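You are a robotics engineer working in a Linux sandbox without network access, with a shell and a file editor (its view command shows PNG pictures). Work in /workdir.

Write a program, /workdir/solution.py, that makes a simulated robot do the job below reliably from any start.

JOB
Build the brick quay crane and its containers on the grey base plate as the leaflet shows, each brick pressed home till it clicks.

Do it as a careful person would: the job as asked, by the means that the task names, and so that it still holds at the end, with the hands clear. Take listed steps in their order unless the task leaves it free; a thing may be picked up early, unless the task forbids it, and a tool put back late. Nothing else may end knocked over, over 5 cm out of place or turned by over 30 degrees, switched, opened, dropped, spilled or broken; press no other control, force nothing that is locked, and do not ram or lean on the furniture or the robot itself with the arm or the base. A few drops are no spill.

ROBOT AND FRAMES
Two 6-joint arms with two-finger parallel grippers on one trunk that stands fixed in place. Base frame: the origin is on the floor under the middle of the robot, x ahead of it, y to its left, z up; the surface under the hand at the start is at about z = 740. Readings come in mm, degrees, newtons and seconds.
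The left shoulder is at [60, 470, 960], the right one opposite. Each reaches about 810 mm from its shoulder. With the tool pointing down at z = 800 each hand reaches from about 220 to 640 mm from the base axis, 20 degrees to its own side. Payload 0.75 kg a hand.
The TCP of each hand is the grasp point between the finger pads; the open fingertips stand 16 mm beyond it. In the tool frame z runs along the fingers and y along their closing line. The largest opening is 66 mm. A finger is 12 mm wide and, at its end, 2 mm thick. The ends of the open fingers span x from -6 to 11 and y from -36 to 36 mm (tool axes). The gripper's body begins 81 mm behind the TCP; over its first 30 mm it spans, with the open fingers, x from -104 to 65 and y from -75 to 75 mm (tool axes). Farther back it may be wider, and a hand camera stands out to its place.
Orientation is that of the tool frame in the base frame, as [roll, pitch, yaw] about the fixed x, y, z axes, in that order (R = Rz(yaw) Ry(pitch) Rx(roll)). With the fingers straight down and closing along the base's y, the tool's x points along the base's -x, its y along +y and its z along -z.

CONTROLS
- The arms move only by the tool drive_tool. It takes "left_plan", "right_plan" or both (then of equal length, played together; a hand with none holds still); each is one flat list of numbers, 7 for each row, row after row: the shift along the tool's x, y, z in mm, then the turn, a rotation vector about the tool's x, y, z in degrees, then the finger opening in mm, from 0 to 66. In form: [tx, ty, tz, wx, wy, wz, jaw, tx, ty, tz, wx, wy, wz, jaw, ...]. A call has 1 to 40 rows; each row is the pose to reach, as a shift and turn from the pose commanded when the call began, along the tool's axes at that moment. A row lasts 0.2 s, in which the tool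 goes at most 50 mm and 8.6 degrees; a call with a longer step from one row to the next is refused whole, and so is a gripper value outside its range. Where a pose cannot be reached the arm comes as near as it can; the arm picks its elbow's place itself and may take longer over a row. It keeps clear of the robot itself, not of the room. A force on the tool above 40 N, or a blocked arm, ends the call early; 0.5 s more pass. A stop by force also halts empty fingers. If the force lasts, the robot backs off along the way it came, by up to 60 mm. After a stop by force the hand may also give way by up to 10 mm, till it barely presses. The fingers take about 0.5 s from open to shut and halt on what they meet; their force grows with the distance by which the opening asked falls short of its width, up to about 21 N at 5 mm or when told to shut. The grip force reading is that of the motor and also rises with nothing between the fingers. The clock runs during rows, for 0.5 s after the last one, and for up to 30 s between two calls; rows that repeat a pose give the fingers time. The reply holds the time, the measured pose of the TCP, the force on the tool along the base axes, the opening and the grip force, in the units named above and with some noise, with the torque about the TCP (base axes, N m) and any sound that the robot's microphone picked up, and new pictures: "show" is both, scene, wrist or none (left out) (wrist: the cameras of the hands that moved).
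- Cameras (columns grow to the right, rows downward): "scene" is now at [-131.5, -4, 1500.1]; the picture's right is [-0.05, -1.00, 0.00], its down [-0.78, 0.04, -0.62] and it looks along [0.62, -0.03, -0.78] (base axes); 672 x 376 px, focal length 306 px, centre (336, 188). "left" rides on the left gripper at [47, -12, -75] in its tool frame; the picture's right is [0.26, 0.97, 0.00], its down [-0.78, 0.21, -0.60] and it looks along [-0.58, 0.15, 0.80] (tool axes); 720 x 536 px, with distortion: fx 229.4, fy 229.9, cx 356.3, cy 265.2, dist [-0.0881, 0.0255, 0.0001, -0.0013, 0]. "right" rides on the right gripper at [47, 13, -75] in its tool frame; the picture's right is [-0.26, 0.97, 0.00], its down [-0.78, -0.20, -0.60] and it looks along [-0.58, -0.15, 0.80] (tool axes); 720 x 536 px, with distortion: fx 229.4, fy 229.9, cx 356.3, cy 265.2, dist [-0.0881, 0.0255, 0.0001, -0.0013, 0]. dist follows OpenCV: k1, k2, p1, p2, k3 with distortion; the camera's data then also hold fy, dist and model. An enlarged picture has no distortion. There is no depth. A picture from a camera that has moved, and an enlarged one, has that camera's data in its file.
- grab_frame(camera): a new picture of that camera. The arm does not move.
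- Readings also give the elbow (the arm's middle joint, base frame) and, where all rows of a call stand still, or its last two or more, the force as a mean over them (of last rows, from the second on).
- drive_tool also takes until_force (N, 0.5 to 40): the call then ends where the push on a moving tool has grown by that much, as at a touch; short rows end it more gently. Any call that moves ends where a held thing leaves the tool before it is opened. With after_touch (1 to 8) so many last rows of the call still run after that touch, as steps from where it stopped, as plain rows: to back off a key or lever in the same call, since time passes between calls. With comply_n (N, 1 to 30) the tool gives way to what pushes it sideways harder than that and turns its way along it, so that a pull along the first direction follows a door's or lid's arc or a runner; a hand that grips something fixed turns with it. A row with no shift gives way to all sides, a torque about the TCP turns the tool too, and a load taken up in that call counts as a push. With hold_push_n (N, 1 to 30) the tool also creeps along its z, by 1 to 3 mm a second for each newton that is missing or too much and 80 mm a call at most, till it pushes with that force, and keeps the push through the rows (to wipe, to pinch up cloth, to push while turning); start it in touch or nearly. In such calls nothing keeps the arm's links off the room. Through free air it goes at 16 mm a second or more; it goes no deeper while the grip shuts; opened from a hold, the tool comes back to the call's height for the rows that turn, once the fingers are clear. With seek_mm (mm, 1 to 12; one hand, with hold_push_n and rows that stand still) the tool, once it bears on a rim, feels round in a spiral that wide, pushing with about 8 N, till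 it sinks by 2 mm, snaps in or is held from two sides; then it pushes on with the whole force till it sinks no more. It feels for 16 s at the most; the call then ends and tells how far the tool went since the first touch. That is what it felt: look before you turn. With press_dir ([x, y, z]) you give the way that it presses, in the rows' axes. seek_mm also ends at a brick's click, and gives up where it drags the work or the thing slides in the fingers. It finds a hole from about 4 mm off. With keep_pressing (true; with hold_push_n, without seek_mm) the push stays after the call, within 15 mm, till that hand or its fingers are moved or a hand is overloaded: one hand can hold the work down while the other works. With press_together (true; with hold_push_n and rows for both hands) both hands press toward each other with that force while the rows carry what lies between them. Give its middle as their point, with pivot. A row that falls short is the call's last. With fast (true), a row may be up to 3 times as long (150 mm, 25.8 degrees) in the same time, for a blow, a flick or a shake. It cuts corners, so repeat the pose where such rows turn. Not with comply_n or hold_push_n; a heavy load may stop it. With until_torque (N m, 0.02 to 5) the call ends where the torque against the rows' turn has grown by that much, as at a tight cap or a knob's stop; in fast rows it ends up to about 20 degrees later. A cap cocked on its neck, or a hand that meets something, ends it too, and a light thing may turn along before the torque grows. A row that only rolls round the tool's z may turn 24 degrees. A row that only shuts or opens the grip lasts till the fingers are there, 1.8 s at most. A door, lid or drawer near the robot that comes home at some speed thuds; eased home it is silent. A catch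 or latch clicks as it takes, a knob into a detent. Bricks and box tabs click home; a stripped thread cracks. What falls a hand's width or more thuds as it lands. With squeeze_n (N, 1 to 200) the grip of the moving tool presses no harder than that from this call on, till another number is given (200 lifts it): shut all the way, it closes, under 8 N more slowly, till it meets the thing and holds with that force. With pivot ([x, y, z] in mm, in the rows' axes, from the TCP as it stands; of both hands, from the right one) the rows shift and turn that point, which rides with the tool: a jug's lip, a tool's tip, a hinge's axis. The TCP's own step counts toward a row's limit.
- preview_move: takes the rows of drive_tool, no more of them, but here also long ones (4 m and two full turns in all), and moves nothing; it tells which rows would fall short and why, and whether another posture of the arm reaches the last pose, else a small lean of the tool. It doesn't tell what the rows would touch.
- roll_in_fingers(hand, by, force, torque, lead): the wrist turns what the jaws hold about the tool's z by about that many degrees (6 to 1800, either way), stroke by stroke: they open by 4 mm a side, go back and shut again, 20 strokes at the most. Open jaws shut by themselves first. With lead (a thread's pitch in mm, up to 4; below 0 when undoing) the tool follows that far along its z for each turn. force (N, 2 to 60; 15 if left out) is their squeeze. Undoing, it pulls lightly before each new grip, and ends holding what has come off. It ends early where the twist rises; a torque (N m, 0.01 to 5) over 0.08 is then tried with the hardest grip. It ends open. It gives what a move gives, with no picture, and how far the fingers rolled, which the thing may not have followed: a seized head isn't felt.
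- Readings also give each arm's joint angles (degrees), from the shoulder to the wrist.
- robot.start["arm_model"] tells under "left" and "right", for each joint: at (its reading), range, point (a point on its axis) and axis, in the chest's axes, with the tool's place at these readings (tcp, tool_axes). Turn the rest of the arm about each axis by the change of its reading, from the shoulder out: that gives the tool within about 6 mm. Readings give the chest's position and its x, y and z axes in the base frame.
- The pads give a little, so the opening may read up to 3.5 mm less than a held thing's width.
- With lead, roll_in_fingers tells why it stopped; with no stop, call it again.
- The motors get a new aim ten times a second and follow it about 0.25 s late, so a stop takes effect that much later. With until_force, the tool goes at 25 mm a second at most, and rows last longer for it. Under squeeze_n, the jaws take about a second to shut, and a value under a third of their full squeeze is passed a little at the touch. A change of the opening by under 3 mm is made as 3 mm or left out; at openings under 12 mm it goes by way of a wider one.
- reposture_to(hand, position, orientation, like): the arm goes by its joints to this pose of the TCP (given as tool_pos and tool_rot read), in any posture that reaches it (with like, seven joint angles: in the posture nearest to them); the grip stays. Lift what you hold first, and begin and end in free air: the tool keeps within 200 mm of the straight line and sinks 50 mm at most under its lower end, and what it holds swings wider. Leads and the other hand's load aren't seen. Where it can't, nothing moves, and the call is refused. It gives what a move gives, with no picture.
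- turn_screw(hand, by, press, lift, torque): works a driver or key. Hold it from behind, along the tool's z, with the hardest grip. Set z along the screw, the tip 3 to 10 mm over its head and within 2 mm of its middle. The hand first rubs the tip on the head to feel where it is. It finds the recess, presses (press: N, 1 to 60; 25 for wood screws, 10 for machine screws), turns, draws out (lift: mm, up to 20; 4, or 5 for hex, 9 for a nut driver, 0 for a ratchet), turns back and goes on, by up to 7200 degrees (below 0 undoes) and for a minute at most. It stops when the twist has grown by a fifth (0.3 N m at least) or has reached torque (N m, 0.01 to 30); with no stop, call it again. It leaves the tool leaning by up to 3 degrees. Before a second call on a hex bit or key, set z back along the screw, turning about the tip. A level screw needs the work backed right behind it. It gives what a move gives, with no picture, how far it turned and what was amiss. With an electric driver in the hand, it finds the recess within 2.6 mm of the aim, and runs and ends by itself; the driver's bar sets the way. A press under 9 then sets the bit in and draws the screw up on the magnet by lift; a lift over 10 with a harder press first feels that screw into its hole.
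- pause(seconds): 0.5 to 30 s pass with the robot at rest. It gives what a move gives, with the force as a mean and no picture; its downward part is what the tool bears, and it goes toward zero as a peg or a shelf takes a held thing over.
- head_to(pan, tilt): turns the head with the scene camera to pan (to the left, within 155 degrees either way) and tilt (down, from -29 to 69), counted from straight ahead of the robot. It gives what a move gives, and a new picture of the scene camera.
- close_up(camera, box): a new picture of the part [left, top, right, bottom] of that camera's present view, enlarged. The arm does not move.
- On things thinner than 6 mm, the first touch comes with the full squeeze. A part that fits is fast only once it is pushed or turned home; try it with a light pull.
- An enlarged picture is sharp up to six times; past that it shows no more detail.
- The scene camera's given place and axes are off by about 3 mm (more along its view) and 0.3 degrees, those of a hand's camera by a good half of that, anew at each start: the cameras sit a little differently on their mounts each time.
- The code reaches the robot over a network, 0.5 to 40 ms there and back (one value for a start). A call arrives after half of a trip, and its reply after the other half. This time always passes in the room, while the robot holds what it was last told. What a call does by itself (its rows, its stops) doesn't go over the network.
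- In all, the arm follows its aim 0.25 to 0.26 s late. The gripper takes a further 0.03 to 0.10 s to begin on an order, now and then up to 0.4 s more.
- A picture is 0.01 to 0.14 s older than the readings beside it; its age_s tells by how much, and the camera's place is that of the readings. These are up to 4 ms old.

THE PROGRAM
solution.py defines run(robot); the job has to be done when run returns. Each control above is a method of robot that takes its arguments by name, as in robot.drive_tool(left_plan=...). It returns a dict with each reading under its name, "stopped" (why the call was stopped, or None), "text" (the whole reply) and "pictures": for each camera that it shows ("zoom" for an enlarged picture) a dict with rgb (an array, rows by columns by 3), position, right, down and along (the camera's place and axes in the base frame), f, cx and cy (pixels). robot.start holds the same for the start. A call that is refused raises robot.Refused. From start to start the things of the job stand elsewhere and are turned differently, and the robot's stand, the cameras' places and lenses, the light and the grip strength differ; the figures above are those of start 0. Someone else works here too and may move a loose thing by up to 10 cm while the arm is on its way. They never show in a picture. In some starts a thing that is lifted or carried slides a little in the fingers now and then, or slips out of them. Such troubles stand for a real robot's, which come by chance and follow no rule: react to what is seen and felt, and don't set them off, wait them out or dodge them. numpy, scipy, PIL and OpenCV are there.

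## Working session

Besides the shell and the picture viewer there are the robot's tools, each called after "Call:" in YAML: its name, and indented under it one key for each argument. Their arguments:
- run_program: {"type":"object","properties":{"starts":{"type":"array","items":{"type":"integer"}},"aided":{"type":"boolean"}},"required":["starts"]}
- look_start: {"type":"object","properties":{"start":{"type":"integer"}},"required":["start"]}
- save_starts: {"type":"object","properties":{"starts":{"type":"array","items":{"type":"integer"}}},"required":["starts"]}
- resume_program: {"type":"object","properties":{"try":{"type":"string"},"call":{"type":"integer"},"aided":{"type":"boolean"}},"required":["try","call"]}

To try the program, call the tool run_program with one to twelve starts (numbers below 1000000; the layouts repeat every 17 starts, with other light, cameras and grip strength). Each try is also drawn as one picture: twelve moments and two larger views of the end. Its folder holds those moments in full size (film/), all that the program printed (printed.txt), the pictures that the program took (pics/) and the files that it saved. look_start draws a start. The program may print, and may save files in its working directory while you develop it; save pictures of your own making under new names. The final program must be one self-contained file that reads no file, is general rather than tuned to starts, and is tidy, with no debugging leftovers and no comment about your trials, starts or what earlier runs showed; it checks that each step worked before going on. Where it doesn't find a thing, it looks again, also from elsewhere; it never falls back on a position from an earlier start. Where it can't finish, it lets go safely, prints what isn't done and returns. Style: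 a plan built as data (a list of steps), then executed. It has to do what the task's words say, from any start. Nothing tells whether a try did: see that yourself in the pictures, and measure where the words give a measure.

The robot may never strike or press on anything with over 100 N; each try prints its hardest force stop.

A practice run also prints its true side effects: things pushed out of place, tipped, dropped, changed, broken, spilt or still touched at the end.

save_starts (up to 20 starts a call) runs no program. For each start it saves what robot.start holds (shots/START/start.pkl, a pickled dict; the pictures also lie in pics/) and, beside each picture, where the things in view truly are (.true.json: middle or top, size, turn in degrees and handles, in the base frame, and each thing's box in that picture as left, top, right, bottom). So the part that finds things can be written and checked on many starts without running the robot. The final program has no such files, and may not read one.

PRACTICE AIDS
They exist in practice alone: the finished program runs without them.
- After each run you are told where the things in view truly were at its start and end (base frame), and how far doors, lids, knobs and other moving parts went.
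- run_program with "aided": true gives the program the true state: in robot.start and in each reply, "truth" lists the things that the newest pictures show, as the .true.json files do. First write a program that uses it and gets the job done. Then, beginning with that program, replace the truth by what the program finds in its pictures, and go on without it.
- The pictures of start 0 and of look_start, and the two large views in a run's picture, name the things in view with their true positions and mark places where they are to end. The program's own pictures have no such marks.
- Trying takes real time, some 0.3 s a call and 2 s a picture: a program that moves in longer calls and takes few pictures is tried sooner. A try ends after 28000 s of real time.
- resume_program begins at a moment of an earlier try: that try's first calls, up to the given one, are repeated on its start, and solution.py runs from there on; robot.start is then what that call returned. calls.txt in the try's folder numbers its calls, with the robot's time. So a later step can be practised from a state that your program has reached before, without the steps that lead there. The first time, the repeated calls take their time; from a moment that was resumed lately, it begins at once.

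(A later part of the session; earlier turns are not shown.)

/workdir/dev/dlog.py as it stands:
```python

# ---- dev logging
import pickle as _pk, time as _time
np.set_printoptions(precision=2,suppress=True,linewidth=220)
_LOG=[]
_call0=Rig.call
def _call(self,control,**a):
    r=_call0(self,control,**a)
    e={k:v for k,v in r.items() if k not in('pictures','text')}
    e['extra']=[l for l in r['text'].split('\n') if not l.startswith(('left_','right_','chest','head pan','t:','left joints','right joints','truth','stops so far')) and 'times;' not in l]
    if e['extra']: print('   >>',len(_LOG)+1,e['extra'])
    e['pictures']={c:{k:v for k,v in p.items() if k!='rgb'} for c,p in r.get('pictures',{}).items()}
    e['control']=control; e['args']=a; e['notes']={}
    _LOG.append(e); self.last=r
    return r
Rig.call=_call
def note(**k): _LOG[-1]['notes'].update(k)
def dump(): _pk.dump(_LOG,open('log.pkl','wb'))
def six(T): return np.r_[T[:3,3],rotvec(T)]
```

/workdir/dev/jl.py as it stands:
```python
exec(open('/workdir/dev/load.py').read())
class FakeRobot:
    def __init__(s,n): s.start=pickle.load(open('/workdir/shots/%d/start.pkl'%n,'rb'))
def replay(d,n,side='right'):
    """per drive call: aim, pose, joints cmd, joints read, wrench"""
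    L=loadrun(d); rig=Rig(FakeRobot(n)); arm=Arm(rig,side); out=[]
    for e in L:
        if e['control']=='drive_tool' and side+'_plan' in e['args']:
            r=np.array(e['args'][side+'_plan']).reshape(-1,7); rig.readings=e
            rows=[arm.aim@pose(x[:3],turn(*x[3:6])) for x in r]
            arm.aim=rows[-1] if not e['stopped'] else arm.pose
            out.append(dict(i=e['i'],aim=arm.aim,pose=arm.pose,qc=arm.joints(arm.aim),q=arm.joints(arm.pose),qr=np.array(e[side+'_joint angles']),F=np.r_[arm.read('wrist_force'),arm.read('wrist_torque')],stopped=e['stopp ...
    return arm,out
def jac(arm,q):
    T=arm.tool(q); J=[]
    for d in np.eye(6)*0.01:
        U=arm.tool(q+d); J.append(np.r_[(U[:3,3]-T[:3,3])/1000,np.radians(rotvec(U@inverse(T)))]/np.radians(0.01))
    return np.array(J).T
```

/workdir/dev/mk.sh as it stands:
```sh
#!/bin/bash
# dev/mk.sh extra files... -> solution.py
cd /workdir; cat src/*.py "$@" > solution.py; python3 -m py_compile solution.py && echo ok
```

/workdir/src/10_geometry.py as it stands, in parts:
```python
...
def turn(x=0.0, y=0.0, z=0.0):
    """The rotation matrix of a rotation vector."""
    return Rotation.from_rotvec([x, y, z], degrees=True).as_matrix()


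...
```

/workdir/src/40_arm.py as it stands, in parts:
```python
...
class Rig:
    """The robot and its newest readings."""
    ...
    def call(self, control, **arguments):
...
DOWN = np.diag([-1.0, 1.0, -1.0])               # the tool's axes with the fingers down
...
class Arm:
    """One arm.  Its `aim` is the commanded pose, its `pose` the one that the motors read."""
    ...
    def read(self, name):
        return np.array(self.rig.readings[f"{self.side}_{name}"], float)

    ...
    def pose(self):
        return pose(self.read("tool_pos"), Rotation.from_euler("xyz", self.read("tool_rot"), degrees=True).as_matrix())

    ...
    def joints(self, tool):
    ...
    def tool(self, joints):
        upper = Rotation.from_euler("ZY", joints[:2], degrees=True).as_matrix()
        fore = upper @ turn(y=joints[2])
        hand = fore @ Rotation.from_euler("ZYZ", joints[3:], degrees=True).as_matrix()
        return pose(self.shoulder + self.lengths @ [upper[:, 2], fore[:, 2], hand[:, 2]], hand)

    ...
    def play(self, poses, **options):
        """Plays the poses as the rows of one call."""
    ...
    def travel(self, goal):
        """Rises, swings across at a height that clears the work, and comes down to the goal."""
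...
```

Call:
run_program:
  starts: [0,1,3,5,6,7,8,9,11]
  aided: true

```text
start 0: the program ran to its end; ended at 64 s after 38 calls; force stops 0; side effects: none; picture: runs/011_start0/film.png
truly, at the start (base frame, mm): grey base plate middle [414.0, -85.0, 745.0], turned 83.0 degrees; red two-by-four brick middle [579.0, -135.0, 752.0], turned -77.0 degrees; blue two-by-four brick middle [482.0, -277.0, 752.0], turned 54.0 degrees; black round brick middle [531.0, -177.0, 752.0], turned 23.0 degrees; black two-by-two brick middle [655.0, 137.0, 752.0], turned -104.0 degrees; black two-by-two brick middle [471.0, -374.0, 752.0], turned 148.0 degrees; green two-by-four brick middle [392.0, 388.0, 752.0], turned 113.0 degrees; white two-by-three brick middle [362.0, 62.0, 752.0], turned 87.0 degrees; yellow two-by-two brick middle [498.0, 221.0, 752.0], turned -7.0 degrees; yellow two-by-two brick middle [316.0, -56.0, 752.0], turned -11.0 degrees; yellow two-by-two brick middle [570.0, -225.0, 752.0], turned -77.0 degrees; yellow two-by-two brick middle [366.0, -236.0, 752.0], turned 3.0 degrees; yellow two-by-ten building plate middle [374.0, 222.0, 745.0], turned -21.0 degrees; blue two-by-two brick middle [302.0, -243.0, 752.0], turned 19.0 degrees; red two-by-two brick middle [405.0, 141.0, 752.0], turned -156.0 degrees; clear blue two-by-two brick middle [561.0, -309.0, 752.0], turned -47.0 degrees
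truly, at the end (base frame, mm): grey base plate middle [414.0, -85.0, 745.0], turned 83.0 degrees; red two-by-four brick middle [579.0, -135.0, 752.0], turned -77.0 degrees; blue two-by-four brick middle [482.0, -277.0, 752.0], turned 54.0 degrees; black round brick middle [531.0, -177.0, 752.0], turned 23.0 degrees; black two-by-two brick middle [655.0, 137.0, 752.0], turned -104.0 degrees; green two-by-four brick middle [392.0, 388.0, 752.0], turned 113.0 degrees; white two-by-three brick middle [362.0, 62.0, 752.0], turned 87.0 degrees; yellow two-by-two brick middle [498.0, 221.0, 752.0], turned -7.0 degrees; yellow two-by-two brick middle [316.0, -56.0, 752.0], turned -11.0 degrees; yellow two-by-two brick middle [366.0, -236.0, 752.0], turned 3.0 degrees; yellow two-by-ten building plate middle [374.0, 222.0, 745.0], turned -21.0 degrees; blue two-by-two brick middle [302.0, -243.0, 752.0], turned 19.0 degrees; red two-by-two brick middle [405.0, 141.0, 752.0], turned -156.0 degrees; clear blue two-by-two brick middle [561.0, -309.0, 752.0], turned -47.0 degrees; blue two-by-two sloped brick middle [514.0, 119.0, 752.0], turned -125.0 degrees; white two-by-two building plate middle [543.0, 50.0, 745.0], turned -100.0 degrees

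start 1: the program ran to its end; ended at 63 s after 38 calls; force stops 0; side effects: none; picture: runs/011_start1/film.png
truly, at the start (base frame, mm): grey base plate middle [401.0, -73.0, 745.0], turned 90.0 degrees; red two-by-four brick middle [297.0, -269.0, 752.0], turned 80.0 degrees; blue two-by-four brick middle [441.0, -257.0, 752.0], turned -90.0 degrees; black round brick middle [547.0, 134.0, 752.0], turned -115.0 degrees; black two-by-two brick middle [431.0, 241.0, 752.0], turned -169.0 degrees; black two-by-two brick middle [485.0, 21.0, 752.0], turned -167.0 degrees; green two-by-four brick middle [335.0, 189.0, 752.0], turned 85.0 degrees; white two-by-three brick middle [308.0, 59.0, 752.0], turned -93.0 degrees; yellow two-by-two brick middle [641.0, 120.0, 752.0], turned 15.0 degrees; yellow two-by-two brick middle [530.0, -345.0, 752.0], turned -17.0 degrees; yellow two-by-two brick middle [378.0, -324.0, 752.0], turned 31.0 degrees; yellow two-by-two brick middle [314.0, -80.0, 752.0], turned 6.0 degrees; yellow two-by-ten building plate middle [534.0, -81.0, 745.0], turned 134.0 degrees; blue two-by-two brick middle [506.0, -220.0, 752.0], turned -14.0 degrees; red two-by-two brick middle [498.0, 160.0, 752.0], turned -108.0 degrees; clear blue two-by-two brick middle [376.0, -205.0, 752.0], turned -69.0 degrees
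truly, at the end (base frame, mm): grey base plate middle [401.0, -73.0, 745.0], turned 90.0 degrees; red two-by-four brick middle [297.0, -269.0, 752.0], turned 80.0 degrees; blue two-by-four brick middle [441.0, -257.0, 752.0], turned -90.0 degrees; black round brick middle [547.0, 134.0, 752.0], turned -115.0 degrees; black two-by-two brick middle [431.0, 241.0, 752.0], turned -169.0 degrees; black two-by-two brick middle [485.0, 21.0, 752.0], turned -167.0 degrees; green two-by-four brick middle [335.0, 189.0, 752.0], turned 85.0 degrees; white two-by-three brick middle [308.0, 59.0, 752.0], turned -93.0 degrees; yellow two-by-two brick middle [641.0, 120.0, 752.0], turned 15.0 degrees; yellow two-by-two brick middle [378.0, -324.0, 752.0], turned 31.0 degrees; yellow two-by-two brick middle [314.0, -80.0, 752.0], turned 6.0 degrees; yellow two-by-ten building plate middle [534.0, -81.0, 745.0], turned 134.0 degrees; blue two-by-two brick middle [506.0, -220.0, 752.0], turned -14.0 degrees; red two-by-two brick middle [498.0, 160.0, 752.0], turned -108.0 degrees; clear blue two-by-two brick middle [376.0, -205.0, 752.0], turned -69.0 degrees; blue two-by-two sloped brick middle [558.0, 62.0, 752.0], turned -165.0 degrees

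start 3: the program ran to its end; ended at 63 s after 38 calls; force stops 0; side effects: none; picture: runs/011_start3/film.png
truly, at the start (base frame, mm): grey base plate middle [405.0, -143.0, 745.0], turned 90.0 degrees; red two-by-four brick middle [520.0, -290.0, 752.0], turned 83.0 degrees; blue two-by-four brick middle [308.0, -212.0, 752.0], turned -76.0 degrees; black round brick middle [554.0, -181.0, 752.0], turned 3.0 degrees; black two-by-two brick middle [567.0, -123.0, 752.0], turned 176.0 degrees; black two-by-two brick middle [489.0, -122.0, 752.0], turned 2.0 degrees; green two-by-four brick middle [327.0, 234.0, 752.0], turned 45.0 degrees; white two-by-three brick middle [286.0, 53.0, 752.0], turned 90.0 degrees; yellow two-by-two brick middle [572.0, 133.0, 752.0], turned 29.0 degrees; yellow two-by-two brick middle [360.0, -317.0, 752.0], turned 36.0 degrees; yellow two-by-two brick middle [300.0, -82.0, 752.0], turned 47.0 degrees; yellow two-by-two brick middle [390.0, -455.0, 752.0], turned 38.0 degrees; yellow two-by-ten building plate middle [401.0, 54.0, 745.0], turned 160.0 degrees; blue two-by-two brick middle [437.0, -353.0, 752.0], turned -89.0 degrees; red two-by-two brick middle [526.0, 75.0, 752.0], turned -154.0 degrees; clear blue two-by-two brick middle [511.0, -205.0, 752.0], turned -86.0 degrees
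truly, at the end (base frame, mm): grey base plate middle [405.0, -143.0, 745.0], turned 90.0 degrees; red two-by-four brick middle [520.0, -290.0, 752.0], turned 83.0 degrees; blue two-by-four brick middle [308.0, -212.0, 752.0], turned -76.0 degrees; black two-by-two brick middle [567.0, -123.0, 752.0], turned 176.0 degrees; black two-by-two brick middle [489.0, -122.0, 752.0], turned 2.0 degrees; green two-by-four brick middle [327.0, 234.0, 752.0], turned 45.0 degrees; white two-by-three brick middle [286.0, 53.0, 752.0], turned 90.0 degrees; yellow two-by-two brick middle [572.0, 133.0, 752.0], turned 29.0 degrees; yellow two-by-two brick middle [360.0, -317.0, 752.0], turned 36.0 degrees; yellow two-by-two brick middle [300.0, -82.0, 752.0], turned 47.0 degrees; yellow two-by-two brick middle [390.0, -455.0, 752.0], turned 38.0 degrees; yellow two-by-ten building plate middle [401.0, 54.0, 745.0], turned 160.0 degrees; blue two-by-two brick middle [437.0, -353.0, 752.0], turned -89.0 degrees; red two-by-two brick middle [526.0, 75.0, 752.0], turned -154.0 degrees; clear blue two-by-two brick middle [511.0, -205.0, 752.0], turned -86.0 degrees; blue two-by-two sloped brick middle [494.0, -22.0, 752.0], turned 92.0 degrees

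start 5: the program ran to its end; ended at 65 s after 39 calls; force stops 0; side effects: none; picture: runs/011_start5/film.png
truly, at the start (base frame, mm): grey base plate middle [401.0, -73.0, 745.0], turned 90.0 degrees; red two-by-four brick middle [324.0, -278.0, 752.0], turned -8.0 degrees; blue two-by-four brick middle [481.0, -237.0, 752.0], turned -120.0 degrees; black round brick middle [440.0, 50.0, 752.0], turned -157.0 degrees; black two-by-two brick middle [651.0, 132.0, 752.0], turned 34.0 degrees; black two-by-two brick middle [514.0, 76.0, 752.0], turned -50.0 degrees; green two-by-four brick middle [311.0, 74.0, 752.0], turned 82.0 degrees; white two-by-three brick middle [310.0, 342.0, 752.0], turned -83.0 degrees; yellow two-by-two brick middle [539.0, -87.0, 752.0], turned -56.0 degrees; yellow two-by-two brick middle [543.0, -315.0, 752.0], turned 43.0 degrees; yellow two-by-two brick middle [306.0, -1.0, 752.0], turned 145.0 degrees; yellow two-by-two brick middle [528.0, -159.0, 752.0], turned -107.0 degrees; yellow two-by-ten building plate middle [411.0, 192.0, 745.0], turned 73.0 degrees; blue two-by-two brick middle [291.0, -92.0, 752.0], turned -115.0 degrees; red two-by-two brick middle [561.0, 153.0, 752.0], turned -11.0 degrees; clear blue two-by-two brick middle [379.0, -212.0, 752.0], turned 133.0 degrees
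truly, at the end (base frame, mm): grey base plate middle [401.0, -73.0, 745.0], turned 90.0 degrees; red two-by-four brick middle [324.0, -278.0, 752.0], turned -8.0 degrees; blue two-by-four brick middle [481.0, -237.0, 752.0], turned -120.0 degrees; black round brick middle [440.0, 50.0, 752.0], turned -157.0 degrees; black two-by-two brick middle [651.0, 132.0, 752.0], turned 34.0 degrees; black two-by-two brick middle [514.0, 76.0, 752.0], turned -50.0 degrees; green two-by-four brick middle [311.0, 74.0, 752.0], turned 82.0 degrees; white two-by-three brick middle [310.0, 342.0, 752.0], turned -83.0 degrees; yellow two-by-two brick middle [539.0, -87.0, 752.0], turned -56.0 degrees; yellow two-by-two brick middle [543.0, -315.0, 752.0], turned 43.0 degrees; yellow two-by-two brick middle [306.0, -1.0, 752.0], turned 145.0 degrees; yellow two-by-two brick middle [528.0, -159.0, 752.0], turned -107.0 degrees; yellow two-by-ten building plate middle [411.0, 192.0, 745.0], turned 73.0 degrees; blue two-by-two brick middle [291.0, -92.0, 752.0], turned -115.0 degrees; red two-by-two brick middle [561.0, 153.0, 752.0], turned -11.0 degrees; clear blue two-by-two brick middle [379.0, -212.0, 752.0], turned 133.0 degrees

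start 6: the program ran to its end; ended at 66 s after 40 calls; force stops 0; side effects: none; picture: runs/011_start6/film.png
truly, at the start (base frame, mm): grey base plate middle [344.0, -135.0, 745.0], turned 102.0 degrees; red two-by-four brick middle [523.0, -236.0, 752.0], turned -42.0 degrees; blue two-by-four brick middle [482.0, -320.0, 752.0], turned 120.0 degrees; black round brick middle [514.0, -42.0, 752.0], turned -27.0 degrees; black two-by-two brick middle [375.0, 79.0, 752.0], turned 80.0 degrees; black two-by-two brick middle [552.0, -466.0, 752.0], turned 156.0 degrees; green two-by-four brick middle [323.0, 281.0, 752.0], turned 58.0 degrees; white two-by-three brick middle [414.0, 22.0, 752.0], turned -176.0 degrees; yellow two-by-two brick middle [579.0, 187.0, 752.0], turned -64.0 degrees; yellow two-by-two brick middle [310.0, -281.0, 752.0], turned -23.0 degrees; yellow two-by-two brick middle [302.0, -370.0, 752.0], turned 102.0 degrees; yellow two-by-two brick middle [382.0, -324.0, 752.0], turned -121.0 degrees; yellow two-by-ten building plate middle [452.0, 152.0, 745.0], turned -105.0 degrees; blue two-by-two brick middle [324.0, -446.0, 752.0], turned -1.0 degrees; red two-by-two brick middle [522.0, 147.0, 752.0], turned -77.0 degrees; clear blue two-by-two brick middle [503.0, -126.0, 752.0], turned -163.0 degrees
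truly, at the end (base frame, mm): grey base plate middle [344.0, -135.0, 745.0], turned 102.0 degrees; black round brick middle [514.0, -42.0, 752.0], turned -27.0 degrees; black two-by-two brick middle [375.0, 79.0, 752.0], turned 80.0 degrees; green two-by-four brick middle [323.0, 281.0, 752.0], turned 58.0 degrees; white two-by-three brick middle [414.0, 22.0, 752.0], turned -176.0 degrees; yellow two-by-two brick middle [579.0, 187.0, 752.0], turned -64.0 degrees; yellow two-by-two brick middle [310.0, -281.0, 752.0], turned -23.0 degrees; yellow two-by-two brick middle [302.0, -370.0, 752.0], turned 102.0 degrees; yellow two-by-two brick middle [382.0, -324.0, 752.0], turned -121.0 degrees; yellow two-by-ten building plate middle [452.0, 152.0, 745.0], turned -105.0 degrees; blue two-by-two brick middle [324.0, -446.0, 752.0], turned -1.0 degrees; red two-by-two brick middle [522.0, 147.0, 752.0], turned -77.0 degrees; clear blue two-by-two brick middle [503.0, -126.0, 752.0], turned -163.0 degrees; blue two-by-two sloped brick middle [310.0, 24.0, 752.0], turned -98.0 degrees; white two-by-two building plate middle [352.0, 181.0, 745.0], turned -92.0 degrees; orange round brick middle [424.0, 274.0, 752.0], turned 29.0 degrees

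start 7: the program ran to its end; ended at 61 s after 37 calls; force stops 0; side effects: none; picture: runs/011_start7/film.png
truly, at the start (base frame, mm): grey base plate middle [386.0, -108.0, 745.0], turned -173.0 degrees; red two-by-four brick middle [508.0, -216.0, 752.0], turned 5.0 degrees; blue two-by-four brick middle [355.0, -242.0, 752.0], turned 71.0 degrees; black round brick middle [284.0, 188.0, 752.0], turned 170.0 degrees; black two-by-two brick middle [537.0, -101.0, 752.0], turned 35.0 degrees; black two-by-two brick middle [582.0, -272.0, 752.0], turned -120.0 degrees; green two-by-four brick middle [311.0, 368.0, 752.0], turned 8.0 degrees; white two-by-three brick middle [337.0, 1.0, 752.0], turned 30.0 degrees; yellow two-by-two brick middle [678.0, 166.0, 752.0], turned -156.0 degrees; yellow two-by-two brick middle [440.0, -214.0, 752.0], turned -92.0 degrees; yellow two-by-two brick middle [413.0, 86.0, 752.0], turned 74.0 degrees; yellow two-by-two brick middle [507.0, -377.0, 752.0], turned -102.0 degrees; yellow two-by-ten building plate middle [396.0, 250.0, 745.0], turned -12.0 degrees; blue two-by-two brick middle [406.0, -336.0, 752.0], turned -122.0 degrees; red two-by-two brick middle [555.0, 202.0, 752.0], turned -146.0 degrees; clear blue two-by-two brick middle [500.0, -286.0, 752.0], turned 115.0 degrees
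truly, at the end (base frame, mm): grey base plate middle [386.0, -108.0, 745.0], turned -173.0 degrees; red two-by-four brick middle [508.0, -216.0, 752.0], turned 5.0 degrees; blue two-by-four brick middle [355.0, -242.0, 752.0], turned 71.0 degrees; black round brick middle [284.0, 188.0, 752.0], turned 170.0 degrees; black two-by-two brick middle [537.0, -101.0, 752.0], turned 35.0 degrees; green two-by-four brick middle [311.0, 368.0, 752.0], turned 8.0 degrees; white two-by-three brick middle [337.0, 1.0, 752.0], turned 30.0 degrees; yellow two-by-two brick middle [678.0, 166.0, 752.0], turned -156.0 degrees; yellow two-by-two brick middle [440.0, -214.0, 752.0], turned -92.0 degrees; yellow two-by-two brick middle [413.0, 86.0, 752.0], turned 74.0 degrees; yellow two-by-two brick middle [507.0, -377.0, 752.0], turned -102.0 degrees; yellow two-by-ten building plate middle [396.0, 250.0, 745.0], turned -12.0 degrees; blue two-by-two brick middle [406.0, -336.0, 752.0], turned -122.0 degrees; red two-by-two brick middle [555.0, 202.0, 752.0], turned -146.0 degrees; clear blue two-by-two brick middle [500.0, -286.0, 752.0], turned 115.0 degrees; blue two-by-two sloped brick middle [573.0, -34.0, 752.0], turned 118.0 degrees

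start 8: the program ran to its end; ended at 64 s after 38 calls; force stops 0; side effects: none; picture: runs/011_start8/film.png
truly, at the start (base frame, mm): grey base plate middle [447.0, -117.0, 745.0], turned 91.0 degrees; red two-by-four brick middle [502.0, -313.0, 752.0], turned -117.0 degrees; blue two-by-four brick middle [556.0, -165.0, 752.0], turned 11.0 degrees; black round brick middle [379.0, 8.0, 752.0], turned 18.0 degrees; black two-by-two brick middle [402.0, 285.0, 752.0], turned -153.0 degrees; black two-by-two brick middle [350.0, -443.0, 752.0], turned 165.0 degrees; green two-by-four brick middle [470.0, 168.0, 752.0], turned -80.0 degrees; white two-by-three brick middle [639.0, 121.0, 752.0], turned 170.0 degrees; yellow two-by-two brick middle [623.0, 188.0, 752.0], turned -118.0 degrees; yellow two-by-two brick middle [440.0, -461.0, 752.0], turned -36.0 degrees; yellow two-by-two brick middle [357.0, -138.0, 752.0], turned -117.0 degrees; yellow two-by-two brick middle [353.0, -373.0, 752.0], turned 90.0 degrees; yellow two-by-ten building plate middle [578.0, 35.0, 745.0], turned -10.0 degrees; blue two-by-two brick middle [425.0, -289.0, 752.0], turned 140.0 degrees; red two-by-two brick middle [424.0, 52.0, 752.0], turned -11.0 degrees; clear blue two-by-two brick middle [615.0, -313.0, 752.0], turned 76.0 degrees
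truly, at the end (base frame, mm): grey base plate middle [447.0, -117.0, 745.0], turned 91.0 degrees; red two-by-four brick middle [502.0, -313.0, 752.0], turned -117.0 degrees; blue two-by-four brick middle [556.0, -165.0, 752.0], turned 11.0 degrees; black round brick middle [379.0, 8.0, 752.0], turned 18.0 degrees; black two-by-two brick middle [402.0, 285.0, 752.0], turned -153.0 degrees; black two-by-two brick middle [350.0, -443.0, 752.0], turned 165.0 degrees; green two-by-four brick middle [470.0, 168.0, 752.0], turned -80.0 degrees; white two-by-three brick middle [639.0, 121.0, 752.0], turned 170.0 degrees; yellow two-by-two brick middle [623.0, 188.0, 752.0], turned -118.0 degrees; yellow two-by-two brick middle [440.0, -461.0, 752.0], turned -36.0 degrees; yellow two-by-two brick middle [357.0, -138.0, 752.0], turned -117.0 degrees; yellow two-by-two brick middle [353.0, -373.0, 752.0], turned 90.0 degrees; yellow two-by-ten building plate middle [578.0, 35.0, 745.0], turned -10.0 degrees; blue two-by-two brick middle [425.0, -289.0, 752.0], turned 140.0 degrees; red two-by-two brick middle [424.0, 52.0, 752.0], turned -11.0 degrees; clear blue two-by-two brick middle [615.0, -313.0, 752.0], turned 76.0 degrees

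start 9: the program ran to its end; ended at 62 s after 37 calls; force stops 0; side effects: none; picture: runs/011_start9/film.png
truly, at the start (base frame, mm): grey base plate middle [400.0, -276.0, 745.0], turned 93.0 degrees; red two-by-four brick middle [299.0, -374.0, 752.0], turned 63.0 degrees; blue two-by-four brick middle [280.0, -494.0, 752.0], turned -72.0 degrees; black round brick middle [413.0, 195.0, 752.0], turned 118.0 degrees; black two-by-two brick middle [297.0, 143.0, 752.0], turned 66.0 degrees; black two-by-two brick middle [494.0, -443.0, 752.0], turned -171.0 degrees; green two-by-four brick middle [285.0, -120.0, 752.0], turned 163.0 degrees; white two-by-three brick middle [355.0, -33.0, 752.0], turned -135.0 degrees; yellow two-by-two brick middle [284.0, 54.0, 752.0], turned -150.0 degrees; yellow two-by-two brick middle [527.0, -332.0, 752.0], turned 174.0 degrees; yellow two-by-two brick middle [360.0, -539.0, 752.0], turned -52.0 degrees; yellow two-by-two brick middle [307.0, -303.0, 752.0], turned 163.0 degrees; yellow two-by-ten building plate middle [430.0, 3.0, 745.0], turned -85.0 degrees; blue two-by-two brick middle [548.0, -232.0, 752.0], turned 155.0 degrees; red two-by-two brick middle [489.0, -176.0, 752.0], turned 1.0 degrees; clear blue two-by-two brick middle [418.0, -457.0, 752.0], turned 21.0 degrees
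truly, at the end (base frame, mm): grey base plate middle [400.0, -276.0, 745.0], turned 93.0 degrees; red two-by-four brick middle [299.0, -374.0, 752.0], turned 63.0 degrees; blue two-by-four brick middle [280.0, -494.0, 752.0], turned -72.0 degrees; black round brick middle [413.0, 195.0, 752.0], turned 118.0 degrees; black two-by-two brick middle [297.0, 143.0, 752.0], turned 66.0 degrees; green two-by-four brick middle [285.0, -120.0, 752.0], turned 163.0 degrees; white two-by-three brick middle [288.0, -42.0, 752.0], turned -135.0 degrees; yellow two-by-two brick middle [284.0, 54.0, 752.0], turned -150.0 degrees; yellow two-by-two brick middle [360.0, -539.0, 752.0], turned -52.0 degrees; yellow two-by-two brick middle [307.0, -303.0, 752.0], turned 163.0 degrees; yellow two-by-ten building plate middle [430.0, 3.0, 745.0], turned -85.0 degrees; red two-by-two brick middle [489.0, -176.0, 752.0], turned 1.0 degrees; clear blue two-by-two brick middle [418.0, -457.0, 752.0], turned 21.0 degrees; blue two-by-two sloped brick middle [349.0, 56.0, 752.0], turned 95.0 degrees; white two-by-two building plate middle [367.0, -96.0, 745.0], turned 104.0 degrees; orange round brick middle [649.0, 38.0, 752.0], turned 131.0 degrees

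start 11: the program ran to its end; ended at 64 s after 39 calls; force stops 0; side effects: none; picture: runs/011_start11/film.png
truly, at the start (base frame, mm): grey base plate middle [401.0, -273.0, 745.0], turned 90.0 degrees; red two-by-four brick middle [301.0, -250.0, 752.0], turned 131.0 degrees; blue two-by-four brick middle [395.0, -459.0, 752.0], turned 86.0 degrees; black round brick middle [433.0, -143.0, 752.0], turned 59.0 degrees; black two-by-two brick middle [526.0, -320.0, 752.0], turned 2.0 degrees; black two-by-two brick middle [291.0, -604.0, 752.0], turned 141.0 degrees; green two-by-four brick middle [510.0, 32.0, 752.0], turned 87.0 degrees; white two-by-three brick middle [487.0, -239.0, 752.0], turned -79.0 degrees; yellow two-by-two brick middle [501.0, -393.0, 752.0], turned 45.0 degrees; yellow two-by-two brick middle [481.0, -485.0, 752.0], turned -125.0 degrees; yellow two-by-two brick middle [327.0, -546.0, 752.0], turned 175.0 degrees; yellow two-by-two brick middle [460.0, -602.0, 752.0], turned -146.0 degrees; yellow two-by-ten building plate middle [397.0, -10.0, 745.0], turned -84.0 degrees; blue two-by-two brick middle [382.0, -614.0, 752.0], turned 41.0 degrees; red two-by-two brick middle [666.0, -109.0, 752.0], turned 101.0 degrees; clear blue two-by-two brick middle [331.0, -403.0, 752.0], turned -89.0 degrees
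truly, at the end (base frame, mm): grey base plate middle [401.0, -273.0, 745.0], turned 90.0 degrees; red two-by-four brick middle [301.0, -250.0, 752.0], turned 131.0 degrees; blue two-by-four brick middle [395.0, -459.0, 752.0], turned 86.0 degrees; black two-by-two brick middle [291.0, -604.0, 752.0], turned 141.0 degrees; green two-by-four brick middle [510.0, 32.0, 752.0], turned 87.0 degrees; white two-by-three brick middle [487.0, -239.0, 752.0], turned -79.0 degrees; yellow two-by-two brick middle [327.0, -546.0, 752.0], turned 175.0 degrees; yellow two-by-two brick middle [460.0, -602.0, 752.0], turned -146.0 degrees; yellow two-by-ten building plate middle [397.0, -10.0, 745.0], turned -84.0 degrees; blue two-by-two brick middle [382.0, -614.0, 752.0], turned 41.0 degrees; red two-by-two brick middle [666.0, -109.0, 752.0], turned 101.0 degrees; clear blue two-by-two brick middle [331.0, -403.0, 752.0], turned -89.0 degrees; blue two-by-two sloped brick middle [310.0, 21.0, 752.0], turned -34.0 degrees; white two-by-two building plate middle [298.0, -133.0, 745.0], turned 41.0 degrees; black round brick middle [483.0, -111.0, 752.0], turned 137.0 degrees; thumb nut middle [470.0, 416.0, 907.0], turned -90.0 degrees
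```

```bash
cd /workdir
python3 -c "
exec(open('dev/jl.py').read())
for n in (0,1,3,5,6,7,8,9,11):
    arm,O=replay('011_start%d'%n,n); print('start',n)
    for reach in (330,450,580):
        E=[[[],[]] for j in range(6)]
        for a,o in zip(O,O[1:]):
            if o['notes'].get('fr')==reach:
                for j in range(6):
                    d=o['q'][j]-a['q'][j]
                    if abs(d)>0.6: E[j][int(d>0)].append(o['q'][j]-o['qc'][j])
        print('  ',reach,' | '.join('c%5.2f w%.2f s%.2f'%((np.mean(e[0])+np.mean(e[1]))/2,(np.mean(e[0])-np.mean(e[1]))/2,np.sqrt((np.var(e[0])+np.var(e[1]))/2*1.5)) for e in E))
print(arm.ranges)
" 2>/dev/null
```

```text
start 0
   330 c-0.06 w0.11 s0.09 | c-0.01 w0.61 s0.11 | c 0.09 w0.35 s0.08 | c 0.75 w0.22 s0.12 | c-0.07 w0.21 s0.23 | c-0.75 w0.03 s0.15
   450 c-0.03 w0.11 s0.11 | c 0.12 w0.66 s0.17 | c 0.06 w0.26 s0.38 | c 0.20 w0.16 s0.06 | c 0.05 w0.28 s0.40 | c-0.19 w0.06 s0.13
   580 c 0.03 w0.10 s0.09 | c 0.76 w0.86 s0.30 | c-0.63 w-0.06 s0.57 | c-0.09 w0.27 s0.13 | c 0.39 w-0.07 s0.35 | c 0.06 w0.06 s0.09
start 1
   330 c 0.01 w0.08 s0.11 | c 0.02 w0.59 s0.11 | c 0.02 w0.27 s0.17 | c 0.62 w0.22 s0.17 | c-0.09 w0.25 s0.17 | c-0.45 w0.21 s0.17
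   450 c 0.03 w0.12 s0.05 | c 0.23 w0.77 s0.12 | c 0.00 w0.47 s0.20 | c 0.27 w0.23 s0.06 | c 0.09 w0.18 s0.24 | c-0.24 w0.14 s0.18
   580 c 0.07 w0.07 s0.12 | c 1.15 w1.04 s0.29 | c-1.11 w-0.24 s0.37 | c-0.24 w0.12 s0.18 | c 0.78 w0.20 s0.29 | c 0.05 w0.11 s0.11
start 3
   330 c 0.13 w0.23 s0.18 | c 0.17 w0.70 s0.18 | c-0.20 w0.35 s0.27 | c 0.25 w0.13 s0.18 | c 0.22 w0.13 s0.31 | c 0.11 w0.35 s0.36
   450 c 0.10 w0.16 s0.09 | c 0.36 w0.77 s0.14 | c-0.14 w0.47 s0.15 | c 0.00 w0.15 s0.29 | c 0.18 w0.23 s0.15 | c 0.08 w0.26 s0.18
   580 c 0.04 w0.12 s0.08 | c 1.52 w0.96 s0.47 | c-1.49 w0.29 s0.66 | c-0.33 w0.17 s0.07 | c 0.82 w0.38 s0.34 | c 0.16 w0.14 s0.21
start 5
   330 c-0.02 w0.10 s0.19 | c-0.08 w0.61 s0.06 | c 0.20 w0.45 s0.09 | c 0.78 w0.18 s0.11 | c-0.00 w0.12 s0.21 | c-0.51 w0.18 s0.25
   450 c 0.01 w-0.01 s0.09 | c 0.29 w0.84 s0.10 | c-0.02 w0.36 s0.05 | c 0.36 w0.21 s0.10 | c 0.13 w0.10 s0.10 | c-0.19 w0.20 s0.25
   580 c 0.04 w0.13 s0.10 | c 1.07 w0.98 s0.28 | c-0.87 w0.06 s0.48 | c-0.09 w0.04 s0.10 | c 0.66 w0.12 s0.31 | c 0.10 w0.20 s0.11
start 6
   330 c 0.12 w0.14 s0.10 | c-0.00 w0.57 s0.08 | c 0.07 w0.39 s0.15 | c 0.72 w0.34 s0.17 | c 0.05 w0.15 s0.13 | c-0.37 w0.10 s0.21
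   450 c 0.09 w0.11 s0.05 | c 0.27 w0.78 s0.09 | c-0.02 w0.33 s0.23 | c 0.18 w0.24 s0.10 | c 0.16 w0.26 s0.21 | c 0.15 w0.19 s0.23
   580 c 0.04 w0.12 s0.06 | c 0.98 w1.05 s0.25 | c-0.87 w-0.20 s0.47 | c-0.14 w0.20 s0.15 | c 0.63 w0.35 s0.20 | c 0.05 w0.12 s0.12
start 7
   330 c 0.13 w0.15 s0.14 | c-0.09 w0.61 s0.18 | c 0.25 w0.25 s0.13 | c 0.62 w0.26 s0.09 | c-0.20 w0.14 s0.29 | c-0.12 w0.24 s0.20
   450 c-0.08 w0.10 s0.10 | c 0.10 w0.83 s0.11 | c 0.40 w0.41 s0.27 | c 0.16 w0.19 s0.20 | c-0.26 w0.36 s0.22 | c-0.02 w0.20 s0.15
   580 c 0.02 w0.17 s0.11 | c 0.93 w0.90 s0.38 | c-0.61 w0.38 s0.59 | c-0.19 w0.20 s0.11 | c 0.30 w0.16 s0.28 | c 0.12 w0.25 s0.17
start 8
   330 c 0.06 w0.22 s0.21 | c-0.04 w0.62 s0.10 | c 0.07 w0.43 s0.16 | c 0.34 w0.29 s0.08 | c 0.12 w0.29 s0.20 | c-0.21 w0.23 s0.32
   450 c-0.02 w0.18 s0.05 | c 0.40 w0.76 s0.13 | c-0.13 w0.41 s0.26 | c 0.16 w0.20 s0.13 | c 0.11 w0.21 s0.19 | c-0.02 w0.23 s0.14
   580 c 0.10 w0.10 s0.10 | c 0.91 w1.08 s0.27 | c-0.38 w0.06 s0.59 | c-0.20 w0.28 s0.14 | c 0.32 w0.12 s0.28 | c 0.08 w0.16 s0.27
start 9
   330 c 0.01 w0.19 s0.08 | c 0.12 w0.67 s0.10 | c 0.00 w0.40 s0.13 | c 0.05 w0.23 s0.08 | c 0.00 w0.30 s0.14 | c 0.06 w0.32 s0.22
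   450 c-0.09 w0.12 s0.07 | c 0.42 w0.76 s0.04 | c-0.07 w0.35 s0.19 | c-0.05 w0.27 s0.05 | c 0.03 w0.29 s0.18 | c 0.04 w0.15 s0.26
   580 c-0.06 w0.15 s0.05 | c 1.10 w0.84 s0.44 | c-0.68 w0.72 s0.60 | c-0.35 w0.30 s0.10 | c 0.46 w0.26 s0.59 | c 0.04 w0.20 s0.16
start 11
   330 c-0.04 w0.14 s0.09 | c 0.21 w0.56 s0.08 | c 0.01 w0.45 s0.18 | c-0.31 w0.31 s0.11 | c 0.09 w0.23 s0.14 | c 0.11 w0.08 s0.35
   450 c-0.07 w0.20 s0.14 | c 0.52 w0.79 s0.12 | c 0.06 w0.29 s0.23 | c-0.66 w0.04 s0.12 | c 0.09 w0.40 s0.05 | c 0.17 w0.27 s0.29
   580 c-0.01 w0.21 s0.05 | c 1.14 w1.06 s0.28 | c-0.27 w-0.07 s0.59 | c-0.80 w0.13 s0.03 | c 0.19 w0.25 s0.42 | c 0.01 w0.14 s0.05
[[-175.   175. ]
 [ -92.8   81.2]
 [  -9.2  166.8]
 [-175.   175. ]
 [-105.   126. ]
 [-175.   175. ]]
```

```bash
cd /workdir && cat > dev/e8.py <<'EOF'
def run(robot):
    rig=Rig(robot); arm=Arm(rig,'right'); rng=np.random.default_rng(0)
    try:
        G=pose([380,-200,950],turn(z=60)@DOWN)
        rig.call('reposture_to',hand='right',position=G[:3,3].tolist(),orientation=Rotation.from_matrix(G[:3,:3]).as_euler('xyz',degrees=True).tolist()); arm.aim=G
        def go(qc,n=1,rest=0):
            q0=arm.joints(arm.aim); arm.play([arm.tool(q0+(qc-q0)*k/n) for k in list(range(1,n+1))+[n]*rest]); return arm.joints(arm.pose)
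        for reach,z,az in ((450,830,45),(575,830,60)):
            G=pose(arm.shoulder*(1,1,0)+turn(z=az)@[reach,0,z],turn(z=90)@DOWN); arm.travel(G); q0=arm.joints(G)
            lags=[]
            for sg in (1,-1,1,-1,1,-1):
                qc=q0+sg*np.array([1,2.5,-2,2,-2,2]); lags.append(go(qc,4)-qc); print('lag',lags[-1])
            c=np.mean(lags[2:],0); w=np.abs(np.mean(lags[2::2],0)-c); print('reach',reach,'c',c,'w',w)
            q=go(q0-c,3); q=go(q-c); print('centred',q-arm.joints(arm.aim)-c)
            J=np.array([(arm.tool(q+d)[:3,3]-arm.tool(q)[:3,3])*100 for d in np.eye(6)*.01]).T; Ra=turn(z=-az); print(Ra@J)
            for j,ext in [(1,.5),(1,-.5)]*3+[(4,.1),(4,.2),(4,.3),(4,-.1),(4,-.2),(4,-.3),(3,.1),(3,.2),(3,.3),(3,-.1),(3,-.2),(3,-.3),(0,.05),(0,.1),(0,-.05),(0,-.1),(2,.2),(2,.4),(2,-.2),(2,-.4)]:
                p=arm.pose[:3,3]; q=arm.joints(arm.pose); qc=q-c; qc[j]+=np.sign(ext)*w[j]+ext; r0=arm.read('joint angles')
                q2=go(qc,2); print('joint',j,ext,'dq',q2-q,'tip',Ra@(arm.pose[:3,3]-p),'read',np.delete(arm.read('joint angles')-r0,2))
    finally: dump()
EOF
dev/mk.sh dev/dlog.py dev/e8.py
```

```text
ok
```

Call:
run_program:
  starts: [14]
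  aided: true

```text
start 14: the program ran to its end; ended at 73 s after 71 calls; force stops 0; side effects: none; picture: runs/012_start14/film.png
truly, at the start (base frame, mm): grey base plate middle [446.0, -224.0, 745.0], turned 92.0 degrees; red two-by-four brick middle [628.0, -478.0, 752.0], turned 62.0 degrees; blue two-by-four brick middle [357.0, -230.0, 752.0], turned -89.0 degrees; black round brick middle [599.0, 93.0, 752.0], turned 145.0 degrees; black two-by-two brick middle [545.0, -100.0, 752.0], turned 107.0 degrees; black two-by-two brick middle [468.0, -480.0, 752.0], turned -132.0 degrees; green two-by-four brick middle [356.0, 42.0, 752.0], turned 83.0 degrees; white two-by-three brick middle [411.0, 120.0, 752.0], turned 56.0 degrees; yellow two-by-two brick middle [457.0, 213.0, 752.0], turned 44.0 degrees; yellow two-by-two brick middle [559.0, -457.0, 752.0], turned -41.0 degrees; yellow two-by-two brick middle [537.0, -323.0, 752.0], turned -77.0 degrees; yellow two-by-two brick middle [604.0, -285.0, 752.0], turned 142.0 degrees; yellow two-by-ten building plate middle [472.0, 44.0, 745.0], turned -92.0 degrees; blue two-by-two brick middle [386.0, -515.0, 752.0], turned -150.0 degrees; red two-by-two brick middle [545.0, 11.0, 752.0], turned -1.0 degrees; clear blue two-by-two brick middle [493.0, -555.0, 752.0], turned 130.0 degrees
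truly, at the end (base frame, mm): grey base plate middle [446.0, -224.0, 745.0], turned 92.0 degrees; red two-by-four brick middle [628.0, -478.0, 752.0], turned 62.0 degrees; blue two-by-four brick middle [357.0, -230.0, 752.0], turned -89.0 degrees; black round brick middle [599.0, 93.0, 752.0], turned 145.0 degrees; black two-by-two brick middle [545.0, -100.0, 752.0], turned 107.0 degrees; black two-by-two brick middle [468.0, -480.0, 752.0], turned -132.0 degrees; green two-by-four brick middle [356.0, 42.0, 752.0], turned 83.0 degrees; white two-by-three brick middle [411.0, 120.0, 752.0], turned 56.0 degrees; yellow two-by-two brick middle [457.0, 213.0, 752.0], turned 44.0 degrees; yellow two-by-two brick middle [559.0, -457.0, 752.0], turned -41.0 degrees; yellow two-by-two brick middle [537.0, -323.0, 752.0], turned -77.0 degrees; yellow two-by-two brick middle [604.0, -285.0, 752.0], turned 142.0 degrees; yellow two-by-ten building plate middle [472.0, 44.0, 745.0], turned -92.0 degrees; blue two-by-two brick middle [386.0, -515.0, 752.0], turned -150.0 degrees; red two-by-two brick middle [545.0, 11.0, 752.0], turned -1.0 degrees; clear blue two-by-two brick middle [493.0, -555.0, 752.0], turned 130.0 degrees
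 0.   4.1  0.4]
   >> 54 ['right hand out of reach, approached as far as the arm can: row 1 (row 1: the arm would meet the other arm; short by 6.0 mm and 0.0 degrees)']
joint 4 0.3 dq [ 0.    0.44 -1.51 -0.05  1.06  0.12] tip [2.62 0.47 3.3 ] read [ 0.   0.4 -1.5  0.   1.   0. ]
   >> 55 ['right hand out of reach, approached as far as the arm can: row 1 (row 1: the arm would meet the other arm; short by 3.0 mm and 1.0 degrees)']
joint 4 -0.1 dq [-0.    0.18 -0.47  0.12 -0.74  0.13] tip [4.29 0.97 1.2 ] read [ 0.   0.2 -0.5  0.  -0.6  0.2]
   >> 56 ['right hand out of reach, approached as far as the arm can: row 2 (row 2: the arm would meet the other arm; short by 5.0 mm and 1.0 degrees)']
joint 4 -0.2 dq [-0.    0.05 -0.12 -0.    0.07  0.  ] tip [0.22 0.01 0.1 ] read [ 0.   0.   0.   0.  -0.1  0. ]
joint 4 -0.3 dq [0. 0. 0. 0. 0. 0.] tip [0. 0. 0.] read [0. 0. 0. 0. 0. 0.]
joint 3 0.1 dq [-0.01  0.2  -0.41  1.47  2.12  0.48] tip [-6.42  3.92 -0.4 ] read [ 0.   0.2 -0.5  1.5  2.2  0.5]
joint 3 0.2 dq [ 0.01  0.24 -0.37  1.4   1.81  1.  ] tip [-5.66  4.01 -0.6 ] read [ 0.   0.4 -0.5  1.4  1.9  1.1]
joint 3 0.3 dq [-0.02  0.1  -0.19  1.42  1.78  1.26] tip [-6.01  3.81  0.2 ] read [ 0.   0.  -0.1  1.4  1.7  1.2]
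joint 3 -0.1 dq [ 0.01  0.16 -0.2  -1.94  1.39  0.55] tip [-3.41 -6.7  -1.8 ] read [ 0.   0.2 -0.2 -1.9  1.4  0.5]
joint 3 -0.2 dq [ 0.02  0.03 -0.06 -1.98  1.31  0.08] tip [-3.44 -6.84 -0.9 ] read [ 0.   0.  -0.2 -2.   1.4  0.1]
joint 3 -0.3 dq [-0.03  0.19 -0.4  -1.87  1.81 -0.06] tip [-3.83 -7.17 -0.5 ] read [ 0.   0.2 -0.2 -1.9  1.6  0. ]
joint 0 0.05 dq [ 0.85  0.23 -0.49  0.18  2.11 -0.24] tip [-7.24  7.94  0.4 ] read [ 0.8  0.2 -0.5  0.2  2.2 -0.3]
joint 0 0.1 dq [ 0.85 -0.09  0.09  0.33  1.68 -0.08] tip [-7.92  8.13  0.8 ] read [ 0.9  0.  -0.1  0.3  1.7  0. ]
joint 0 -0.05 dq [-1.13  0.3  -0.58  0.2   2.02  0.02] tip [ -2.67 -10.78   0.5 ] read [-1.2  0.1 -0.3  0.2  1.9 -0.1]
joint 0 -0.1 dq [-0.89 -0.05  0.1  -0.02  1.   -0.08] tip [-2.11 -8.95  0.3 ] read [-0.8  0.1  0.   0.   1.1  0. ]
joint 2 0.2 dq [-0.04  0.03  2.97  0.17  0.93 -0.07] tip [-17.32  -2.61 -13.3 ] read [-0.1  0.   3.   0.2  0.9 -0.1]
joint 2 0.4 dq [-0.66 -0.31  4.34 -0.1   0.6   0.35] tip [-21.77  -9.68 -15.1 ] read [-0.7 -0.3  4.3 -0.1  0.6  0.4]
joint 2 -0.2 dq [-0.09 -0.01  0.11  0.03  0.44 -0.02] tip [-1.87 -0.96  0.1 ] read [ 0.   0.   0.  -0.1  0.6  0. ]
joint 2 -0.4 dq [ 0.01  0.06 -0.4  -0.04  0.75  0.01] tip [-0.62 -0.13  1.7 ] read [ 0.   0.  -0.3  0.1  0.6 -0.1]
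```

```bash
cd /workdir && head -38 runs/012_start14/printed.txt
```

```text
lag [-0.11  0.31  0.88 -0.46  0.12  0.01]
lag [ 0.1   1.89 -0.15  0.24 -0.11 -0.02]
lag [-0.27  0.45  0.66 -0.19  0.39 -0.2 ]
lag [ 0.26  1.85 -0.06 -0.06 -0.3   0.51]
lag [-0.12  0.37  0.56 -0.28  0.65 -0.2 ]
lag [ 0.1   1.9  -0.22  0.24  0.08 -0.01]
reach 450 c [-0.01  1.14  0.24 -0.08  0.2   0.02] w [0.19 0.73 0.38 0.16 0.32 0.22]
centred [-0.    0.   -0.16  0.09 -0.05  0.05]
[[ 0.02 -2.21 -6.31  0.   -3.49 -0.  ]
 [ 7.85  0.01  0.01  2.92  0.01 -0.  ]
 [ 0.   -7.85 -4.43 -0.   -0.02  0.  ]]
joint 1 0.5 dq [ 0.01  0.31 -0.05  0.08 -0.05 -0.03] tip [-0.21  0.35 -2.2 ] read [ 0.   0.3  0.   0.2 -0.1 -0.1]
joint 1 -0.5 dq [-0.04 -0.56 -0.02  0.09 -0.2  -0.09] tip [ 2.05 -0.07  4.5 ] read [ 0.  -0.6  0.   0.  -0.3  0. ]
joint 1 0.5 dq [ 0.07  0.28 -0.01  0.08 -0.06 -0.08] tip [-0.35  0.78 -2.2 ] read [ 0.   0.3  0.   0.2  0.  -0.1]
joint 1 -0.5 dq [-0.04 -0.63  0.11  0.09 -0.4  -0.08] tip [ 2.05 -0.07  4.5 ] read [ 0.  -0.6  0.   0.  -0.3 -0.1]
joint 1 0.5 dq [ 0.    0.36 -0.05  0.09 -0.1  -0.15] tip [-0.14  0.28 -2.6 ] read [ 0.   0.4  0.   0.1 -0.1 -0.1]
joint 1 -0.5 dq [ 0.02 -0.48 -0.03  0.01 -0.06  0.02] tip [1.41 0.14 3.9 ] read [ 0.  -0.5  0.   0.1 -0.1  0. ]
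joint 4 0.1 dq [-0.01 -0.1  -0.   -0.    0.25 -0.01] tip [-0.64 -0.07  0.8 ] read [ 0.  -0.1  0.   0.   0.2  0. ]
joint 4 0.2 dq [-0.03  0.    0.01  0.09  0.05 -0.08] tip [-0.28 -0.   -0.1 ] read [0.  0.  0.  0.  0.1 0. ]
joint 4 0.3 dq [0. 0. 0. 0. 0. 0.] tip [0. 0. 0.] read [0. 0. 0. 0. 0. 0.]
joint 4 -0.1 dq [ 0.04  0.02 -0.05 -0.08 -0.18  0.09] tip [0.92 0.07 0.1 ] read [ 0.   0.   0.   0.  -0.3  0. ]
joint 4 -0.2 dq [-0.02 -0.04  0.06  0.01 -0.44 -0.02] tip [ 1.27 -0.14  0.1 ] read [ 0.   0.   0.  -0.1 -0.3  0. ]
joint 4 -0.3 dq [ 0.   -0.01 -0.02  0.1  -0.6  -0.04] tip [2.26 0.28 0.3 ] read [ 0.   0.   0.   0.1 -0.7 -0.1]
joint 3 0.1 dq [ 0.03 -0.04  0.07 -0.09 -0.1   0.08] tip [0. 0. 0.] read [0. 0. 0. 0. 0. 0.]
joint 3 0.2 dq [ 0.    0.02 -0.04 -0.    0.02  0.  ] tip [ 0.14 -0.    0.  ] read [ 0.   0.   0.   0.  -0.1  0. ]
joint 3 0.3 dq [-0.01  0.04  0.02  0.32 -0.06  0.21] tip [-0.    0.85 -0.4 ] read [0.  0.  0.  0.3 0.  0.3]
joint 3 -0.1 dq [-0.01 -0.01 -0.01 -0.17  0.02 -0.02] tip [ 0.   -0.57  0.1 ] read [ 0.   0.   0.  -0.2  0.   0. ]
joint 3 -0.2 dq [-0.02  0.   -0.    0.    0.   -0.02] tip [-0.   -0.14  0.  ] read [0. 0. 0. 0. 0. 0.]
joint 3 -0.3 dq [0. 0. 0. 0. 0. 0.] tip [0. 0. 0.] read [0. 0. 0. 0. 0. 0.]
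joint 0 0.05 dq [ 0.04 -0.    0.   -0.01 -0.    0.14] tip [0.   0.28 0.  ] read [ 0.  -0.1  0.   0.   0.   0.1]
joint 0 0.1 dq [ 0.14  0.   -0.   -0.   -0.    0.04] tip [-0.    1.13  0.  ] read [ 0.2  0.   0.  -0.1  0.   0.2]
joint 0 -0.05 dq [-0.    0.   -0.    0.01  0.   -0.11] tip [0. 0. 0.] read [ 0.   0.1  0.   0.   0.  -0.2]
joint 0 -0.1 dq [-0.02 -0.    0.    0.    0.   -0.02] tip [ 0.   -0.14  0.  ] read [-0.1  0.   0.   0.   0.   0. ]
joint 2 0.2 dq [ 0.03  0.01  0.25 -0.09 -0.04  0.07] tip [-1.41  0.   -1.2 ] read [ 0.  -0.1  0.3  0.  -0.1  0. ]
joint 2 0.4 dq [-0.01 -0.05  0.66  0.   -0.33 -0.02] tip [-2.9  -0.07 -2.6 ] read [ 0.   0.   0.6  0.  -0.2  0. ]
joint 2 -0.2 dq [-0.01  0.05 -0.06  0.08  0.09  0.04] tip [-0.    0.14 -0.1 ] read [ 0.   0.   0.1  0.1 -0.1  0. ]
joint 2 -0.4 dq [-0.01 -0.02 -0.14  0.01 -0.13 -0.11] tip [ 1.34 -0.07  0.8 ] read [ 0.   0.  -0.3  0.   0.   0. ]
   >> 37 ['right hand out of reach, approached as far as the arm can: row 13 (row 13: the arm would meet the other arm; short by 9.0 mm and 0.0 degrees)']
```

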